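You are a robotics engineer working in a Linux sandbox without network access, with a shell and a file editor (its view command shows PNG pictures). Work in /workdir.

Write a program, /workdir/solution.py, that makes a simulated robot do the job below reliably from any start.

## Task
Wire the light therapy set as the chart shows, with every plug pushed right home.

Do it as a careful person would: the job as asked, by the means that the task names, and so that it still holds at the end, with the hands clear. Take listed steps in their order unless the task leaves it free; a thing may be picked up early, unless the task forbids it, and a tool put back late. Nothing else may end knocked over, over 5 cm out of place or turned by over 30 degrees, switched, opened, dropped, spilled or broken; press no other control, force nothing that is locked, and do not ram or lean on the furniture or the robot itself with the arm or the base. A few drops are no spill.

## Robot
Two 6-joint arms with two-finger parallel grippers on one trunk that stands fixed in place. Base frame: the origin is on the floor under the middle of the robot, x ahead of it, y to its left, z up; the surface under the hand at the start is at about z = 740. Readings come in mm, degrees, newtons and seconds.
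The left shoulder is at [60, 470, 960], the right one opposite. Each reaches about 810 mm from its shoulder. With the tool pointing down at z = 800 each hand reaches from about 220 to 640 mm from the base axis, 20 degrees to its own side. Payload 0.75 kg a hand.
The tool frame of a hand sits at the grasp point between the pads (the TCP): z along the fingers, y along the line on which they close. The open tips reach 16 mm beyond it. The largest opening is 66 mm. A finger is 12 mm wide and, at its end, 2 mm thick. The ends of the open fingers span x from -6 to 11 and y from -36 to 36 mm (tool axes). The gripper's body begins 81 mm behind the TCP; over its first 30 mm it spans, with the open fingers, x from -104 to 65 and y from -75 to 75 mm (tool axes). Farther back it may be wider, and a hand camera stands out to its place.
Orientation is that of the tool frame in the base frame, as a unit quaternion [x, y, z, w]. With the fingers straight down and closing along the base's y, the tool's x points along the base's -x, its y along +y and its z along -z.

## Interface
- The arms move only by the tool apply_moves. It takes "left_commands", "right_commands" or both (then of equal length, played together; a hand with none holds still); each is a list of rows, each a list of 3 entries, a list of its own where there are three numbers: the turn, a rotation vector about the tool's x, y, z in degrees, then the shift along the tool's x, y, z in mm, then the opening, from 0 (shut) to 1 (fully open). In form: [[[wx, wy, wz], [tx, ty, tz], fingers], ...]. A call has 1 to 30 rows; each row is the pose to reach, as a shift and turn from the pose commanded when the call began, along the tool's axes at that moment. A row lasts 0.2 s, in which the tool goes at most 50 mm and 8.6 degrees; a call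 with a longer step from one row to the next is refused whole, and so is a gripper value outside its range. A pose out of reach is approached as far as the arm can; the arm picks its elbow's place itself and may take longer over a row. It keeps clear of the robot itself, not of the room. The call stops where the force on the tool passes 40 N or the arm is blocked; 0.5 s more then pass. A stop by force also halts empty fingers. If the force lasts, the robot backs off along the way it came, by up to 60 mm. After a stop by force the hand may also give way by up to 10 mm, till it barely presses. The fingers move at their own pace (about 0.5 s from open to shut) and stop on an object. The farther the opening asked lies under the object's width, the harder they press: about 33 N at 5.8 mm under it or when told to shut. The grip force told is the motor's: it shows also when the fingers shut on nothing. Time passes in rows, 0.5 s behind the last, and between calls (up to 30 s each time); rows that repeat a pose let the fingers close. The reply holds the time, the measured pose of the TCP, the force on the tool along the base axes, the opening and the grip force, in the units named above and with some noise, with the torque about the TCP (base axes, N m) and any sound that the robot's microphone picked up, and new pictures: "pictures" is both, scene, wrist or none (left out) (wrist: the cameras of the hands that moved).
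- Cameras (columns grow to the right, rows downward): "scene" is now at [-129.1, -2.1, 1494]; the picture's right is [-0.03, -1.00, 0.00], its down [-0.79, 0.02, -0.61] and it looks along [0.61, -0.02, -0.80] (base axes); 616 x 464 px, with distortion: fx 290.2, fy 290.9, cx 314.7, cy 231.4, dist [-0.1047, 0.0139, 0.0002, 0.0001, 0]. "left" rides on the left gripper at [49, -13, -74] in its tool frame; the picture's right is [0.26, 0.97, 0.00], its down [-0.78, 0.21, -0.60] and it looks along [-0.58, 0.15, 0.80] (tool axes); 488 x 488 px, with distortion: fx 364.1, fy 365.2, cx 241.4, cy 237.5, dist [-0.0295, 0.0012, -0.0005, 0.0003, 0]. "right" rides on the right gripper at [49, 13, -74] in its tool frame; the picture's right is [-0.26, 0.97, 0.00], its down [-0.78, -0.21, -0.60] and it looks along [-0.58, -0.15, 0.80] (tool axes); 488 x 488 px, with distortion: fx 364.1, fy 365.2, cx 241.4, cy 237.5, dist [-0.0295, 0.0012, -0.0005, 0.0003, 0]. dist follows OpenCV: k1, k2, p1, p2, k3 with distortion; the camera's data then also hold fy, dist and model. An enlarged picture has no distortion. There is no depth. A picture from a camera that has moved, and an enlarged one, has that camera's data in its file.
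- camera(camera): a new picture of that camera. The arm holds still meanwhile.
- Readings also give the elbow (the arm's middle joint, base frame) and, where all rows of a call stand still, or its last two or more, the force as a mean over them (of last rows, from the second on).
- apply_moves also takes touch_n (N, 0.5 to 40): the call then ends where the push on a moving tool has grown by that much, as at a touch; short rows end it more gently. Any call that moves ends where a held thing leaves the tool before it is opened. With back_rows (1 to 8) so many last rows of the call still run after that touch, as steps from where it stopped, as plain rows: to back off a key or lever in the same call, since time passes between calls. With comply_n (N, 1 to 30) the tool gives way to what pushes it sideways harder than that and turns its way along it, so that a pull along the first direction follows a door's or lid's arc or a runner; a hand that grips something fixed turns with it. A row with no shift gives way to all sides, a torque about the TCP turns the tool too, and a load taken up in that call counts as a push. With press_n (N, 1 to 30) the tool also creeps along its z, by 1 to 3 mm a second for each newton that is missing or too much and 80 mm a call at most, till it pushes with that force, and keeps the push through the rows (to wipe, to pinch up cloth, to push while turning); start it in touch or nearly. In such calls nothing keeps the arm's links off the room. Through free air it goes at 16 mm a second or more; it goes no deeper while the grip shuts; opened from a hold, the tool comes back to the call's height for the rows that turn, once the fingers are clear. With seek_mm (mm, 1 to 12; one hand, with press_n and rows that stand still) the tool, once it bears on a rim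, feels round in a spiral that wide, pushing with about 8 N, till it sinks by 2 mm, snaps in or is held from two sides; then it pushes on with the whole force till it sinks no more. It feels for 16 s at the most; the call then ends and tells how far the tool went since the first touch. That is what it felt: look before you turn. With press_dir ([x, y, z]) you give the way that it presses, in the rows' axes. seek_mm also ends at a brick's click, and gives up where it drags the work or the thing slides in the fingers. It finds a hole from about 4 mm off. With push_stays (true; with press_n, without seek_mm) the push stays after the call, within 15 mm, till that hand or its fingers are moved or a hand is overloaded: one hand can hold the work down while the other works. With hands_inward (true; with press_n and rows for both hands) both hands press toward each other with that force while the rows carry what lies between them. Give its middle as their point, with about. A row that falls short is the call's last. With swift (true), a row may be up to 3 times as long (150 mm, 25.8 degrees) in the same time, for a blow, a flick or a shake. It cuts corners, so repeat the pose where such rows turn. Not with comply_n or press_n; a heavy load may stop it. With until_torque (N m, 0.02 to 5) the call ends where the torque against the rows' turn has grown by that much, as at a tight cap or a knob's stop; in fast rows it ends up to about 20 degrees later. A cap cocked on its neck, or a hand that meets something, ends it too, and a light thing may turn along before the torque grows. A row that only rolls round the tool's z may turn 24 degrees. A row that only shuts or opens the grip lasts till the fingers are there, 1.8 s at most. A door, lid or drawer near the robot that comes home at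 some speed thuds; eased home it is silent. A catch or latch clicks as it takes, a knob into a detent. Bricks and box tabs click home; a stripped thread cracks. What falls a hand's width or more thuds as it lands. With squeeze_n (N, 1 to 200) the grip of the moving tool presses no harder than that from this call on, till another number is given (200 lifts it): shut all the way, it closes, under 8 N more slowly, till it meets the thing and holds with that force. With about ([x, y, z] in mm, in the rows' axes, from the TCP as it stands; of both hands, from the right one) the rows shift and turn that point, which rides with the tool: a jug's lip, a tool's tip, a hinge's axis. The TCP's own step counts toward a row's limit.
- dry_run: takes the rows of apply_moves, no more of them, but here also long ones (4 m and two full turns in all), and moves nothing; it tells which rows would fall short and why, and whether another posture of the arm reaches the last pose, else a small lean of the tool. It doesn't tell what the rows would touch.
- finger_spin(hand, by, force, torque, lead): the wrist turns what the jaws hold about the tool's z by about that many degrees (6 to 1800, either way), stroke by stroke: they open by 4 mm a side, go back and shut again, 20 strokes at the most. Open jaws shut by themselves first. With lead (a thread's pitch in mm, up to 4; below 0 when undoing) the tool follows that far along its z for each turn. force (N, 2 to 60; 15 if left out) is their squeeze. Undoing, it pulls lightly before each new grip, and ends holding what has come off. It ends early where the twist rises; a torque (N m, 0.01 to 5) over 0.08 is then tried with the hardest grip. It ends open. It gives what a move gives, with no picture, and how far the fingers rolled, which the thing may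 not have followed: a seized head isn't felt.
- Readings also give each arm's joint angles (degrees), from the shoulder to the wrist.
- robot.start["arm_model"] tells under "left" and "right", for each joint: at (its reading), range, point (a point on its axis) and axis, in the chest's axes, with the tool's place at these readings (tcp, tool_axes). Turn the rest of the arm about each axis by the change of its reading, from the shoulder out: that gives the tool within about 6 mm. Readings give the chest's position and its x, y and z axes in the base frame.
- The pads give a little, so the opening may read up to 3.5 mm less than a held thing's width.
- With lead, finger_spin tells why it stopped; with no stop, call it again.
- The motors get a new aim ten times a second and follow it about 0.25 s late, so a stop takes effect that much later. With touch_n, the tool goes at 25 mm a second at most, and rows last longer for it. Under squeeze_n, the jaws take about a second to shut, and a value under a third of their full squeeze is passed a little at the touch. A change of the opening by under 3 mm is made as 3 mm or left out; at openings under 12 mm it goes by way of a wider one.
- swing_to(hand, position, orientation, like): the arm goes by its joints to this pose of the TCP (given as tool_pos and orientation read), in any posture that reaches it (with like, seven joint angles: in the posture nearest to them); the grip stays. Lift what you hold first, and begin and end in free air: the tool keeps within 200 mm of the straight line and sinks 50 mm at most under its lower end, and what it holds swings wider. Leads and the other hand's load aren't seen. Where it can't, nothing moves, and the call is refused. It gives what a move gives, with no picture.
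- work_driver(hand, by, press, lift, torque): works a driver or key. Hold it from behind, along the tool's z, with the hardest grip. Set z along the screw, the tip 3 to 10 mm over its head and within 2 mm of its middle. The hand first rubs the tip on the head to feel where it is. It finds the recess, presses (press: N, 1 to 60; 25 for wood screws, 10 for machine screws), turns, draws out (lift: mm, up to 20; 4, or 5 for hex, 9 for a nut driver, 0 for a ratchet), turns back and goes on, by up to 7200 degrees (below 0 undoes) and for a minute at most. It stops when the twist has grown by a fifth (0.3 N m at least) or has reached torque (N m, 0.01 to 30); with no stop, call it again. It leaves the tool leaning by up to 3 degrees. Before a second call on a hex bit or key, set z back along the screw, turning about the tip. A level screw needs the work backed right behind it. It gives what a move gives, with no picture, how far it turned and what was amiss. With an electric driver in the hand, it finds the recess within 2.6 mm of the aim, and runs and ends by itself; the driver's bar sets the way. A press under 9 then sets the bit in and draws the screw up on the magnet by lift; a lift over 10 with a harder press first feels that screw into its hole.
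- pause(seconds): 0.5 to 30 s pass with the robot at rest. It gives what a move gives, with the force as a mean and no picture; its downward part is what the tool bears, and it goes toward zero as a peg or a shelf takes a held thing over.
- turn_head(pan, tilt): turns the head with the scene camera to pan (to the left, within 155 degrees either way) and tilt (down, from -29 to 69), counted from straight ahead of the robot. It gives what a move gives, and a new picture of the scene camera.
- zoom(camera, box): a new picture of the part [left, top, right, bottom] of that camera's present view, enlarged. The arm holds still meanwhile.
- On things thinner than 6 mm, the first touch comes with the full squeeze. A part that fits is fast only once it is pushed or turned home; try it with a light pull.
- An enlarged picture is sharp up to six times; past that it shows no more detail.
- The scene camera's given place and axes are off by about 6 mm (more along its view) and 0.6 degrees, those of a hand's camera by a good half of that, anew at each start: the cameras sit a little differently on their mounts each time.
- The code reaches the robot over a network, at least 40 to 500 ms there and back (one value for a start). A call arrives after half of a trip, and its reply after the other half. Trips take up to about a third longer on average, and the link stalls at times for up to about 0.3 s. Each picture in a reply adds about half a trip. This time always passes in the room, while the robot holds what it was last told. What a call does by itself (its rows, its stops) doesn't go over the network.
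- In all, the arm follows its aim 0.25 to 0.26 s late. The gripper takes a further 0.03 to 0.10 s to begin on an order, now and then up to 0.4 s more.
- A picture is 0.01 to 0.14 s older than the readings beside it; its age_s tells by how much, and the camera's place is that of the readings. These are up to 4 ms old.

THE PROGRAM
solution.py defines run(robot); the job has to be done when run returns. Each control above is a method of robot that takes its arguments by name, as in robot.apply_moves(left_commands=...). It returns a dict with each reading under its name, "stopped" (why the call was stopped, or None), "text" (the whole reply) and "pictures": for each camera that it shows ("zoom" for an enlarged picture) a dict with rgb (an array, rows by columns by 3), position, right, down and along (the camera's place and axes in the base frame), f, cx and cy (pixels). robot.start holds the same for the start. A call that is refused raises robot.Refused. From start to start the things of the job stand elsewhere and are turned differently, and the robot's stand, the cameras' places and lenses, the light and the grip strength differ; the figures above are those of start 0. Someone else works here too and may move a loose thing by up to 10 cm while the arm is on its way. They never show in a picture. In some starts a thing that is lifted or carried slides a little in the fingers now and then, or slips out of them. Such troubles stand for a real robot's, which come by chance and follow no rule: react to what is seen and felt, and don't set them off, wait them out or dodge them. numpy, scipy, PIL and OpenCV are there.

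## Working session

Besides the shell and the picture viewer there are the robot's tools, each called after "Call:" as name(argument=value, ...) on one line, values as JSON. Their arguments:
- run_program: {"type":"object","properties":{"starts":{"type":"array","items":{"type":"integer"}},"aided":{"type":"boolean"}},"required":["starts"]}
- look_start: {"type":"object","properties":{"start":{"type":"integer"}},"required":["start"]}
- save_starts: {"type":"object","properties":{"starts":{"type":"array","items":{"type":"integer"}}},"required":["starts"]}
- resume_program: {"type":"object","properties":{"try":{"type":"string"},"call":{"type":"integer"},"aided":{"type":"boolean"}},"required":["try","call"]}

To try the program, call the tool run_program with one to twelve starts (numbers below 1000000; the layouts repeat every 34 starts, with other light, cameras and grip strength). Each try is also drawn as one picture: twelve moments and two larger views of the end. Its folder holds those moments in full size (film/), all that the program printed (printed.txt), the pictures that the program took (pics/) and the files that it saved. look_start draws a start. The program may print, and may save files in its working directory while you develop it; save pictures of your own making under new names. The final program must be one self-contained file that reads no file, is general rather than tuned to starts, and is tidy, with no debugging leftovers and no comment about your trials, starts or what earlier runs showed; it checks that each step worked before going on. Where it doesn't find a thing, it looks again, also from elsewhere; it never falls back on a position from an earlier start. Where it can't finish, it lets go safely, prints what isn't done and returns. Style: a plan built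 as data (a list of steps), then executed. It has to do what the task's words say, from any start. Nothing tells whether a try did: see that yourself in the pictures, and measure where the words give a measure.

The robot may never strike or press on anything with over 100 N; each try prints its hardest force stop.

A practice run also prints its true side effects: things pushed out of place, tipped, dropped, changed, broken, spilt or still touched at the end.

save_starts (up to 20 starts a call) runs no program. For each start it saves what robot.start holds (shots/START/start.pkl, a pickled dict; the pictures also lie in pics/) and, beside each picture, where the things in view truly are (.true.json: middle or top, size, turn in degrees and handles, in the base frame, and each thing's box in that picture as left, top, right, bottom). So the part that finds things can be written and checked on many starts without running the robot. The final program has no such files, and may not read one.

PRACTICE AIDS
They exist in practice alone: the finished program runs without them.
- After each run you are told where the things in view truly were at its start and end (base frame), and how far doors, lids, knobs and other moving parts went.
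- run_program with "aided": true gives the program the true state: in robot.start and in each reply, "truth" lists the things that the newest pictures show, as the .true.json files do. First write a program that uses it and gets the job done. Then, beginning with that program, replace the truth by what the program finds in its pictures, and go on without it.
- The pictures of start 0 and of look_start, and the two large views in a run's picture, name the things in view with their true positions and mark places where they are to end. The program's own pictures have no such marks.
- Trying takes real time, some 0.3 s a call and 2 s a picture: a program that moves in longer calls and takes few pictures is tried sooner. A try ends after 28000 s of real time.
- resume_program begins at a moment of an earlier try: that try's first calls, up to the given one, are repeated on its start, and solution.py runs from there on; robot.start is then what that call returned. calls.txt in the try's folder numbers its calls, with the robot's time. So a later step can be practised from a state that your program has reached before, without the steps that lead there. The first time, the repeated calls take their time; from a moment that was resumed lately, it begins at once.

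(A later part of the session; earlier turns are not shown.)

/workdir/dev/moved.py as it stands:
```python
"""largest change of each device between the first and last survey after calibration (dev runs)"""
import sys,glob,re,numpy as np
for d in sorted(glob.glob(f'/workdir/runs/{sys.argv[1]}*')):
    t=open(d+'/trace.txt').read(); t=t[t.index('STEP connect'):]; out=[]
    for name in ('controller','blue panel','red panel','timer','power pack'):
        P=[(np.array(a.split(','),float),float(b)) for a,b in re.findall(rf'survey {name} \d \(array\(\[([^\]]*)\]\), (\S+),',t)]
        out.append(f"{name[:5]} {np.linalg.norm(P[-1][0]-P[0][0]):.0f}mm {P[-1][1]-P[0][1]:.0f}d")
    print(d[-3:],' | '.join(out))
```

```bash
cd /workdir && python3 dev/moved.py 040; for d in runs/040_*; do echo $d; grep -E "^(SETBACK|swing|STRESS|cord width)" $d/trace.txt; done
```

```text
100 contr 0mm -0d | blue  0mm 0d | red p 0mm 0d | timer 2mm -1d | power 1mm -0d
286 contr 0mm 0d | blue  0mm -0d | red p 1mm 1d | timer 1mm -1d | power 0mm 0d
292 contr 0mm 0d | blue  0mm 0d | red p 0mm -0d | timer 2mm -1d | power 1mm -0d
t53 contr 0mm 0d | blue  1mm -1d | red p 1mm 0d | timer 1mm -0d | power 0mm 0d
t62 contr 0mm 0d | blue  1mm -0d | red p 1mm 1d | timer 0mm -0d | power 1mm 0d
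t67 contr 0mm 0d | blue  0mm 0d | red p 1mm 1d | timer 0mm -0d | power 0mm 0d
t72 contr 0mm 0d | blue  0mm -0d | red p 0mm 0d | timer 0mm 0d | power 0mm 0d
t75 contr 0mm 0d | blue  0mm 0d | red p 0mm 0d | timer 0mm -0d | power 0mm 0d
t83 contr 0mm 0d | blue  0mm 0d | red p 0mm 0d | timer 1mm -1d | power 0mm 0d
t85 contr 0mm 0d | blue  0mm -0d | red p 0mm 0d | timer 0mm 0d | power 0mm -0d
t92 contr 0mm 0d | blue  1mm 1d | red p 0mm 0d | timer 0mm 0d | power 0mm 0d
t93 contr 0mm 0d | blue  2mm 1d | red p 0mm 0d | timer 0mm -0d | power 5mm 3d
runs/040_start100
swing blue 94
cord width 17.2
cord width 3.7
STRESS
cord width 0.7
cord width 0.7
STRESS
cord width 0.7
cord width 0.7
runs/040_start286
cord width 3.6
cord width 3.6
swing blue 95
cord width 3.6
cord width 3.6
STRESS
cord width 1.3
cord width 1.3
STRESS
cord width 2.9
cord width 2.9
runs/040_start292
swing blue 95
cord width 3.1
cord width 3.1
STRESS
cord width 7.4
cord width 7.4
STRESS
cord width 0.0
cord width 0.0
runs/040_start53
swing blue 92
cord width 3.5
cord width 3.5
STRESS
cord width 3.5
cord width 3.5
STRESS
cord width 3.7
cord width 3.7
runs/040_start62
swing blue 94
cord width 3.1
cord width 3.5
STRESS
cord width 3.5
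cord width 3.8
STRESS
cord width 3.5
cord width 3.5
runs/040_start67
swing blue 95
cord width 14.3
cord width 3.6
STRESS
cord width 2.9
cord width 2.9
STRESS
cord width 0.0
cord width 0.0
runs/040_start72
swing blue 95
cord width 3.4
cord width 3.4
STRESS
cord width 3.8
cord width 3.8
STRESS
cord width 17.5
cord width 0.0
runs/040_start75
swing blue 93
cord width 3.5
cord width 3.5
STRESS
cord width 21.1
cord width 0.0
STRESS
SETBACK the blue cord can't be taken where it seemed to lie
runs/040_start83
swing blue 93
cord width 9.9
cord width 3.4
STRESS
cord width 3.1
cord width 3.1
STRESS
cord width 0.0
cord width 0.0
runs/040_start85
swing blue 95
cord width 17.3
cord width 3.6
SETBACK the red plug lies out of this grip's reach
SETBACK the red plug lies out of this grip's reach
cord width 13.7
cord width 12.6
STRESS
cord width 10.8
cord width 3.6
STRESS
cord width 4.0
cord width 4.0
runs/040_start92
STRESS
cord width 3.6
cord width 3.6
STRESS
cord width 0.0
cord width 0.0
runs/040_start93
swing blue 96
cord width 3.0
cord width 3.0
STRESS
cord width 3.7
cord width 3.7
STRESS
cord width 3.2
cord width 3.0
```

```bash
cd /workdir && wc -l src/*.py && cat dev/final.py && ls dev | head -200
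```

```text
  111 src/a_geom.py
  196 src/b_arm.py
   74 src/c_view.py
  114 src/d_fit.py
  242 src/e_things.py
  105 src/f_bench.py
  164 src/g_plan.py
   59 src/h_cal.py
  573 src/i_job.py
   51 src/j_run.py
 1689 total
"""python3 dev/final.py [out] : the stripped single file"""
import glob,re,sys
L=''.join(open(f).read() for f in sorted(glob.glob('/workdir/src/*.py'))).split('\n')
L=[l for l in L if not l.rstrip().endswith('# dev') and not re.match(r'\s*(trace|record|save|dump)\(',l)]
s='\n'.join(L)
s=re.sub(r'\n\n\n+(    )',r'\n\n\1',s)
s=re.sub(r'([^\n])\n+(# -{20})',r'\1\n\n\n\2',s)
s=open('/workdir/dev/head.txt').read()+s.rstrip()+'\n'
compile(s,'solution','exec'); open(sys.argv[1] if len(sys.argv)>1 else '/workdir/solution.py','w').write(s)
_res225.py
_state.py
base.py
build.sh
cal
cal12.txt
cal12.txt.new
dv.py
exp1.py
exp2.py
exp3.py
exp5.py
exp6.py
exp7.py
final.py
final_033.py
fk.py
head.txt
hover.pkl
hovers.pkl
load.py
m.png
m1.png
m2.png
mont.py
moved.py
names.py
picks.pkl
pushes.sh
rebuild.py
rect.py
resume.py
run1.py
run2.py
run3.py
run4.py
run5.py
s2.py
sc.png
scenes0.png
scenes1.png
scenes2.png
scenes3.png
src_019
src_026
src_031
src_032
src_033
src_036
src_038
src_039
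src_040
src_ctx2
src_ctx3
src_ctx4
steps.py
stress.py
summ.py
survey.py
t1.py
t10.py
t11.py
t12.py
t13.py
t14.py
t15.py
t16.py
t17.py
t18.py
t19.py
t2.py
t20.py
t21.py
t22.py
t3.py
t30.py
t31.py
t32.py
t33.py
t34.py
t4.py
t40.py
t41.py
t42.py
t43.py
t44.py
t45.py
t46.py
t47.py
t48.py
t49.py
t5.py
t6.py
t60.py
t61.py
t62.py
t63.py
t64.py
t65.py
t66.py
t67.py
t68.py
t69.py
t7.py
t70.py
t71.py
t72.py
t73.py
t74.py
t75.py
t76.py
t77.py
t78.py
t79.py
t8.py
t80.py
t81.py
t82.py
t83.py
t84.py
t85.py
t86.py
t87.py
t88.py
t89.py
t9.py
t90.py
t91.py
t92.py
t93.py
t94.py
t95.py
t96.py
t97.py
timing.py
tops.py
trace.py
truth.py
vis.py
windows.pkl
```

```bash
cd /workdir; python3 dev/final.py && python3 dev/names.py solution.py; cp solution.py dev/final_041.py; wc solution.py; sed -n 1,420p solution.py
```

```text
undefined set()
unused {'run'} set()
foreign attrs ['LinAlgError', 'Refused', 'T', '_replace', 'action', 'all', 'any', 'append', 'argmax', 'argmin', 'arguments', 'as_matrix', 'as_quat', 'as_rotvec', 'astype', 'cholesky', 'copy', 'discard', 'from_matrix', 'from_quat', 'get', 'inv', 'items', 'join', 'max', 'mean', 'min', 'pitch', 'pop', 'product', 'ravel', 'reshape', 'rounds', 'splitlines', 'start', 'startswith', 'sum', 'suppress', 'svd', 'tolist', 'update', 'vital', 'x']
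 1650 10649 86336 solution.py
"""Wires the light therapy set: four leads, eight plugs, each pushed right home.

The devices and plugs are found by fitting their outlines to the pictures. The arms are first calibrated
on the devices; then each plug is picked up, lined up with its socket by the hand's camera, twisted home
under a light push and looked at. Lengths are in mm, angles in degrees and forces in newtons.
"""
import contextlib
import itertools
import math
from collections import Counter, namedtuple

import cv2
import numpy as np
from scipy.ndimage import binary_fill_holes
from scipy.optimize import least_squares
from scipy.spatial.distance import cdist
from scipy.spatial.transform import Rotation


# ---------------------------------------------------------------- geometry

UP = np.array([0.0, 0.0, 1.0])


def unit(v):
    v = np.asarray(v, float)
    return v / (np.linalg.norm(v, axis=-1, keepdims=True) + 1e-12)


def norm(v):
    return float(np.linalg.norm(v))


def turn(degrees):
    """Rotation matrix of a rotation vector."""
    return cv2.Rodrigues(np.radians(np.asarray(degrees, float)))[0]


def turn_of(matrix):
    return np.degrees(Rotation.from_matrix(matrix).as_rotvec())


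def wrap(degrees):
    return (degrees + 180.0) % 360.0 - 180.0


def heading(v):
    return math.degrees(math.atan2(v[1], v[0]))


class Pose:
    """A rigid frame: rotation R and origin p."""

    def __init__(self, R=None, p=(0, 0, 0)):
        self.R = np.eye(3) if R is None else np.asarray(R, float)
        self.p = np.asarray(p, float)

    @staticmethod
    def level(p, yaw):
        return Pose(turn([0, 0, yaw]), p)

    @staticmethod
    def small(x):
        """The frame with shift x[:3] and rotation vector x[3:]."""
        return Pose(turn(x[3:]), x[:3])

    def __mul__(self, other):
        return Pose(self.R @ other.R, self.R @ other.p + self.p)

    def __call__(self, points):
        return np.asarray(points, float) @ self.R.T + self.p

    def inverse(self):
        return Pose(self.R.T, -self.R.T @ self.p)

    def vector(self):
        return np.r_[self.p, turn_of(self.R)]

    def moved(self, shift):
        """Shifted along the base axes."""
        return Pose(self.R, self.p + shift)

    def ahead(self, x, y=0.0, z=0.0):
        """Shifted along its own axes."""
        return Pose(self.R, self([x, y, z]))

    def turned(self, degrees):
        """Turned about its own z."""
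        return Pose(self.R @ turn([0, 0, degrees]), self.p)

    def toward(self, other, part):
        return Pose(self.R @ turn(turn_of(self.R.T @ other.R) * part), self.p + (other.p - self.p) * part)

    @property
    def yaw(self):
        return heading(self.R[:, 0])


def steps_between(start, goal, shift, degrees):
    return max(1, math.ceil(norm(goal.p - start.p) / shift), math.ceil(norm(turn_of(start.R.T @ goal.R)) / degrees))


def rolled(pose, degrees):
    return pose * Pose(turn([degrees, 0, 0]))


def upright(pose, up=UP):
    """The same pose, rolled about its x so that its z is as near `up` as can be."""
    y = unit(np.cross(up, pose.R[:, 0]))
    return Pose(np.c_[pose.R[:, 0], y, np.cross(pose.R[:, 0], y)], pose.p)


def hand_frame(pitch, roll=0.0):
    """Tool axes in a frame whose x is the way a plug points: fingers down, swung forward by
    pitch and rolled about the plug, with the camera behind."""
    return Pose(turn([roll, 0, 0]) @ turn([0, -pitch, 0]) @ np.diag([-1.0, 1.0, -1.0]))


# ---------------------------------------------------------------- arms

SIDE = {"left": 1, "right": -1}
UPPER_ARM, FOREARM, HAND = np.array([60.0, 0.0, 300.0]), 300.0, 200.0
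FULL_OPENING, FULL_SQUEEZE = 66.0, 200
JOINT_STIFFNESS = np.array([1.3, 4.6, 4.0, 0.7, 0.9, 0.4])  # N m a degree
JOINT_SAG = np.array([0, 2.9, 1.8, 6.0, 2.0, 0])  # degrees for each metre of the hand's lever
JOINT_FRICTION = np.array([0.3, 0, 0.45, 0.17, 0.17, 0.3])  # degrees by which a moving joint trails its aim
LOAD_FRICTION = np.array([0, 1.5, 0, 0, 0, 0])  # the same, for each metre of the hand's lever
FINGER = np.array([(-6, 0, 16), (6, 0, 16), (-6, 2, 16), (6, 2, 16),
                   (-23, 6, -55), (23, 6, -55), (-6, 20, -55), (22, 30, -55)], float)
PALM = np.array([(x, y, z) for x in np.linspace(-104, 65, 8) for y in np.linspace(-75, 75, 7) for z in (-81, -111)]
                + [(68, y, -62) for y in (-35, 35)])
DECK_EDGE = np.array([157.0, 0.0, 823.0])  # the robot keeps these balls (middle, radius) round its hand off its own deck
HAND_BALLS = np.array([(0, 35, -78, 63), (0, -35, -78, 63), (68, 0, -78, 19), (-26, 0, -30, 81), (-16, 0, -183, 78)], float)


def fingers(opening):
    """The corners of the finger on the tool's +y side, and of the other."""
    return [(FINGER + [0, opening / 2, 0]) * [1, side, 1] for side in (1, -1)]


def shoulder(side):
    return np.array([60.0, 470.0 * side, 960.0])


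def forward(side, q):
    R = turn([0, 0, -side * q[0]]) @ turn([0, q[1], 0])
    p = shoulder(side) + R @ UPPER_ARM
    R = R @ turn([0, q[2], 0])
    p = p + R[:, 2] * FOREARM
    R = R @ turn([0, 0, -side * q[3]]) @ turn([0, q[4], 0])
    return Pose(R @ turn([0, 0, -side * q[5]]), p + R[:, 2] * HAND)


def inverse(side, pose):
    """Joint angles for a tool pose, with the elbow up and the wrist bent down."""
    w = pose.p - pose.R[:, 2] * HAND - shoulder(side)
    upper, crank = norm(UPPER_ARM), math.atan2(UPPER_ARM[0], UPPER_ARM[2])
    bend = math.acos(np.clip((w @ w - upper ** 2 - FOREARM ** 2) / (2 * upper * FOREARM), -1, 1))
    lean = math.atan2(math.hypot(w[0], w[1]), w[2])
    lean -= math.atan2(FOREARM * math.sin(bend), upper + FOREARM * math.cos(bend))
    arm = np.array([-side * heading(w), math.degrees(lean - crank), math.degrees(bend + crank)])
    M = (turn([0, 0, heading(w)]) @ turn([0, arm[1] + arm[2], 0])).T @ pose.R
    wrist = np.array([-side * heading(M[:, 2]), math.degrees(math.acos(np.clip(M[2, 2], -1, 1))),
                      -side * heading([-M[2, 0], M[2, 1]])])
    return np.r_[arm, wrist]


class Setback(Exception):
    """A step went wrong; it may be tried again."""


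class Link:
    """The robot, with its latest readings and what it has heard."""

    def __init__(self, robot):
        self.robot, self.last, self.snaps = robot, robot.start, 0

    def call(self, name, **arguments):
        try:
            reply = getattr(self.robot, name)(**arguments)
        except self.robot.Refused as refusal:
            raise Setback(f"{name} was refused: {refusal}") from refusal
        if "left_tool_pos" in reply:
            self.last = reply
        self.snaps += sum("snap" in line for line in reply["text"].splitlines() if line.startswith("heard"))
        return reply


class Arm:
    """One arm: its calibrated kinematics, and moves that allow for its soft joints and their friction."""

    def __init__(self, link, name):
        self.link, self.name, self.side = link, name, SIDE[name]
        self.offsets, self.mount = np.zeros(6), np.zeros(6)
        self.bias, self.friction = np.zeros(6), JOINT_FRICTION.copy()
        self.aim, self.aim_known, self.opening = self.joints(), False, FULL_OPENING
        self.wide = View(link.last["pictures"][name])
        self.lens = self.reading().inverse() * self.wide.camera

    def value(self, key):
        return self.link.last[f"{self.name}_{key}"]

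    def reading(self):
        return Pose(Rotation.from_quat(self.value("orientation")).as_matrix(), self.value("tool_pos"))

    def joints(self):
        return inverse(self.side, self.reading())

    def pose(self):
        """Where the tool truly is."""
        return forward(self.side, self.joints() + self.offsets)

    def solve(self, pose):
        """The joint readings at which the tool truly has this pose."""
        return inverse(self.side, pose) - self.offsets

    def strain(self, pose):
        """How awkward a pose is: 0 for an easy one, infinite where the arm can't work in it."""
        q = self.solve(pose)
        x, _, z = np.maximum(forward(self.side, q)(HAND_BALLS[:, :3]) - DECK_EDGE, 0).T
        deck = (np.hypot(x, z) - HAND_BALLS[:, 3]).min()
        room = np.array([67 - q[1], q[2] - 22, 150 - abs(q[3]), q[4] - 11, 122 - q[4], 170 - abs(q[5]), deck - 12])
        return math.inf if room.min() < 0 else float(np.sum((np.maximum(18 - room, 0) / 9) ** 2))

    def look(self, points=None, least=150):
        """A picture from the hand's camera, enlarged round some points if they are given."""
        if points is None:
            picture = self.link.call("camera", camera=self.name)["pictures"][self.name]
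        else:
            self.wide.camera = self.pose() * Pose.small(self.mount) * self.lens
            picture = self.link.call("zoom", camera=self.name, box=self.wide.box_round(points, least))["pictures"]["zoom"]
        return self.view(picture)

    def view(self, picture):
        view = View(picture)
        view.joints = inverse(self.side, view.camera * self.lens.inverse())
        view.tool = forward(self.side, view.joints + self.offsets)
        view.camera = view.tool * Pose.small(self.mount) * self.lens
        return view

    def hide_fingers(self, view, both=True):
        """Mark what the fingers cover; the one on the camera's side always counts."""
        near, far = fingers(self.value("width") + (1.5 if self.opening == 0 else 0))[::-self.side]
        for finger in (near, far) if both else (near,):
            view.hide(view.tool(finger))
        return view

    def send(self, aims, **options):
        """Play joint aims as rows, with rows put in between where a step is too long."""
        poses, rows = [forward(self.side, self.aim)], []
        for q in aims:
            start, goal = poses[-1], forward(self.side, q)
            count = steps_between(start, goal, 45, 8)
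            poses += [start.toward(goal, k / count) for k in range(1, count + 1)]
        for first in range(0, len(poses) - 1, 30):
            steps = [(poses[first].inverse() * pose).vector() for pose in poses[first + 1:first + 31]]
            rows = [[step[3:].tolist(), step[:3].tolist(), self.opening / FULL_OPENING] for step in steps]
            self.check(self.link.call("apply_moves", **{f"{self.name}_commands": rows}, **options))
        self.aim = aims[-1]

    def check(self, reply):
        """A move that was stopped or fell short leaves the arm's aim about where the arm is."""
        if reply["stopped"] or "out of reach" in reply["text"]:
            self.aim, self.aim_known = self.joints(), False
            raise Setback(f"the {self.name} arm did not get where it was sent")

    def levers(self, q, point):
        """How far (m) a point that rides with the tool moves for a radian of each joint."""
        local = forward(self.side, q + self.offsets).inverse()(point)
        shifts = [forward(self.side, q + self.offsets + d)(local) - point for d in np.eye(6) * 0.01]
        return np.array(shifts) / 1000 / math.radians(0.01)

    def follow(self, poses, push=None, learn=True):
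        """Go through the poses, each joint's aim leading it by its sag and friction. Push is a force
        and the point at which it is to act. In free air, what is left of the miss corrects the leads."""
        q, aims, way = self.joints(), [], np.zeros(6)
        for pose in poses:
            goal, lever = self.solve(pose), self.levers(self.solve(pose), pose([0, 0, -100]))[:, 2]
            way = np.clip(way + (goal - q) / 0.08, -1, 1)
            aims.append(goal + JOINT_SAG * lever + self.bias + way * (self.friction + LOAD_FRICTION * abs(lever)))
            if push is not None:
                aims[-1] += self.levers(goal, push[1]) @ push[0] / JOINT_STIFFNESS
            q = goal
        self.send(aims + aims[-1:])
        if learn and push is None:
            miss = np.clip(q - self.joints(), -0.6, 0.6)
            self.bias += 0.25 * miss
            self.friction += 0.15 * miss * way

    def swing(self, pose):
        """Go by the joints to a pose, after which the aim is known exactly."""
        aim = self.solve(pose)
        reading = forward(self.side, aim)
        self.check(self.link.call("swing_to", hand=self.name, position=reading.p.tolist(),
                                  orientation=Rotation.from_matrix(reading.R).as_quat().tolist(),
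                                  like=list(self.value("joint angles"))))
        self.aim, self.aim_known = aim, True

    def line(self, goal, step):
        """Poses along the straight line to a goal; the hand turns as evenly moving joints turn it."""
        start, q, end = self.pose(), self.joints(), self.solve(goal)
        count = max(steps_between(start, goal, step, 6), math.ceil(abs(end - q).max() / 8))
        return [Pose(forward(self.side, q + (end - q) * part + self.offsets).R, start.p + (goal.p - start.p) * part)
                for part in np.arange(1, count + 1) / count]

    def go(self, goal, step=30.0, **options):
        self.follow(self.line(goal, step), **options)

    def grip(self, opening, squeeze=FULL_SQUEEZE):
        self.opening = opening
        self.send([self.aim] * (3 if squeeze == FULL_SQUEEZE else 10), squeeze_n=squeeze)


# ---------------------------------------------------------------- pictures and edge models

class View:
    """A picture with its camera."""

    def __init__(self, picture):
        self.image = picture["rgb"].astype(np.float32)
        u, _, vt = np.linalg.svd(np.array([picture["right"], picture["down"], picture["along"]], float).T)
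        self.camera = Pose(u @ vt, picture["position"])
        self.f = np.array([picture["f"], picture.get("fy", picture["f"])])
        self.centre = np.array([picture["cx"], picture["cy"]])
        self.dist = np.array(picture.get("dist", np.zeros(5)), float)
        self.size = np.array(self.image.shape[1::-1])
        self.hidden = np.zeros(self.image.shape[:2], np.uint8)

    def project(self, points):
        local = (np.asarray(points, float) - self.camera.p) @ self.camera.R
        x = local[..., :2] / np.maximum(local[..., 2:], 1e-3)
        r2 = np.minimum((x * x).sum(-1, keepdims=True), 3.0)
        k1, k2, p1, p2 = self.dist[:4]
        x = x * (1 + k1 * r2 + k2 * r2 * r2 + 2 * (x @ [p2, p1])[..., None]) + r2 * [p2, p1]
        return x * self.f + self.centre

    def ray(self, pixels):
        pixels = np.asarray(pixels, float)
        x = ((pixels - self.centre) / self.f).reshape(-1, 1, 2)
        x = cv2.undistortPoints(x, np.eye(3), self.dist).reshape(-1, 2)
        return unit(np.c_[x, np.ones(len(x))] @ self.camera.R.T).reshape(pixels.shape[:-1] + (3,))

    def on_level(self, pixels, z):
        ray = self.ray(pixels)
        return self.camera.p + ray * ((z - self.camera.p[2]) / np.minimum(ray[..., 2:], -1e-3))

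    def scale(self):
        """Pixels to the millimetre on the table, in the middle of the picture."""
        return self.f[0] / norm(self.on_level(self.size / 2, TABLE) - self.camera.p)

    def shows(self, pixels, margin=2):
        return ((pixels > margin) & (pixels < self.size - 1 - margin)).all(-1)

    def hide(self, points, margin=2):
        """Mark what a convex body covers, so far as its points lie before the camera."""
        points = points[self.camera.inverse()(points)[:, 2] > 12]
        if len(points):
            hull = cv2.convexHull(np.clip(self.project(points), -3e4, 3e4).astype(np.int32))
            cv2.fillConvexPoly(self.hidden, hull, 1)
            cv2.polylines(self.hidden, [hull], True, 1, 2 * margin + 1)

    def open_at(self, pixels):
        u, v = np.moveaxis(np.clip(np.round(pixels), 0, self.size - 1).astype(int), -1, 0)
        return self.shows(pixels) & (self.hidden[v, u] == 0)

    def box_round(self, points, least):
        """A box of the picture's own shape, at least so many pixels wide, that holds these points."""
        pixels = self.project(points)
        low, high = pixels.min(0), pixels.max(0)
        half = self.size / 2 * min(1.0, max(least / self.size[0], *((high - low) / self.size)))
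        middle = np.clip((low + high) / 2, half, self.size - half)
        return np.round(np.r_[middle - half, middle + half]).astype(int).tolist()

    def sample(self, pixels, image=None):
        pixels = pixels.astype(np.float32)
        return cv2.remap(self.image if image is None else image, pixels[..., 0], pixels[..., 1],
                         cv2.INTER_LINEAR, borderMode=cv2.BORDER_REPLICATE)

    def level_grid(self, middle, extent, z, cell):
        """Points of a level, round a middle and so far as the picture covers them, with their pixels."""
        corners = self.on_level(self.size * [(0, 0), (0, 1), (1, 0), (1, 1)], z)[:, :2]
        low = np.maximum(np.subtract(middle[:2], extent), corners.min(0))
        high = np.maximum(np.minimum(np.add(middle[:2], extent), corners.max(0)), low + cell)
        x, y = np.meshgrid(*(np.arange(a, b, cell) for a, b in zip(low, high)), indexing="ij")
        points = np.dstack([x, y, np.full(x.shape, z)])
        return points, self.project(points)


# A model is a list of (points, colour): a convex shape, and the way the colour
# changes from inside its outline to outside (all zeros: it may change any way).

def ring(x, radius, sides=32):
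    angle = np.arange(sides) * 2 * np.pi / sides
    return np.c_[np.full(sides, float(x)), radius * np.cos(angle), radius * np.sin(angle)]


def lathe(profile, sides):
    return np.vstack([ring(x, radius, sides) for x, radius in profile])


def plate(half_width, low, high):
    """An upright rectangle from the point low = (x, z) to high."""
    return np.array([[x, y, z] for x, z in (low, high) for y in (-half_width, half_width)], float)


def casing(depth, width, height, feet=3.0, radius=4.5):
    """A box with rounded edges, from the foot of its front face's middle."""
    ways = unit([w for w in np.ndindex(3, 3, 3) if any(w)])
    core = np.array([depth, width, height - feet]) / 2 - radius
    corners = [(core + ways * radius) * (np.array(s) * 2 - 1) for s in np.ndindex(2, 2, 2)]
    return np.vstack(corners) + [depth / 2, 0, (height + feet) / 2]


def outline(view, model, pose, spacing=3.0, solid=False):
    """Points along the model's outlines: in its own frame, in the picture, and the outward
    direction and colour change at each. The shapes of a solid hide each other's outlines."""
    parts, hulls = [], []
    for points, colour in model:
        pixels = np.clip(view.project(pose(points)), -1e4, 1e4)
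        order = cv2.convexHull(pixels.astype(np.float32), returnPoints=False)[:, 0]
```

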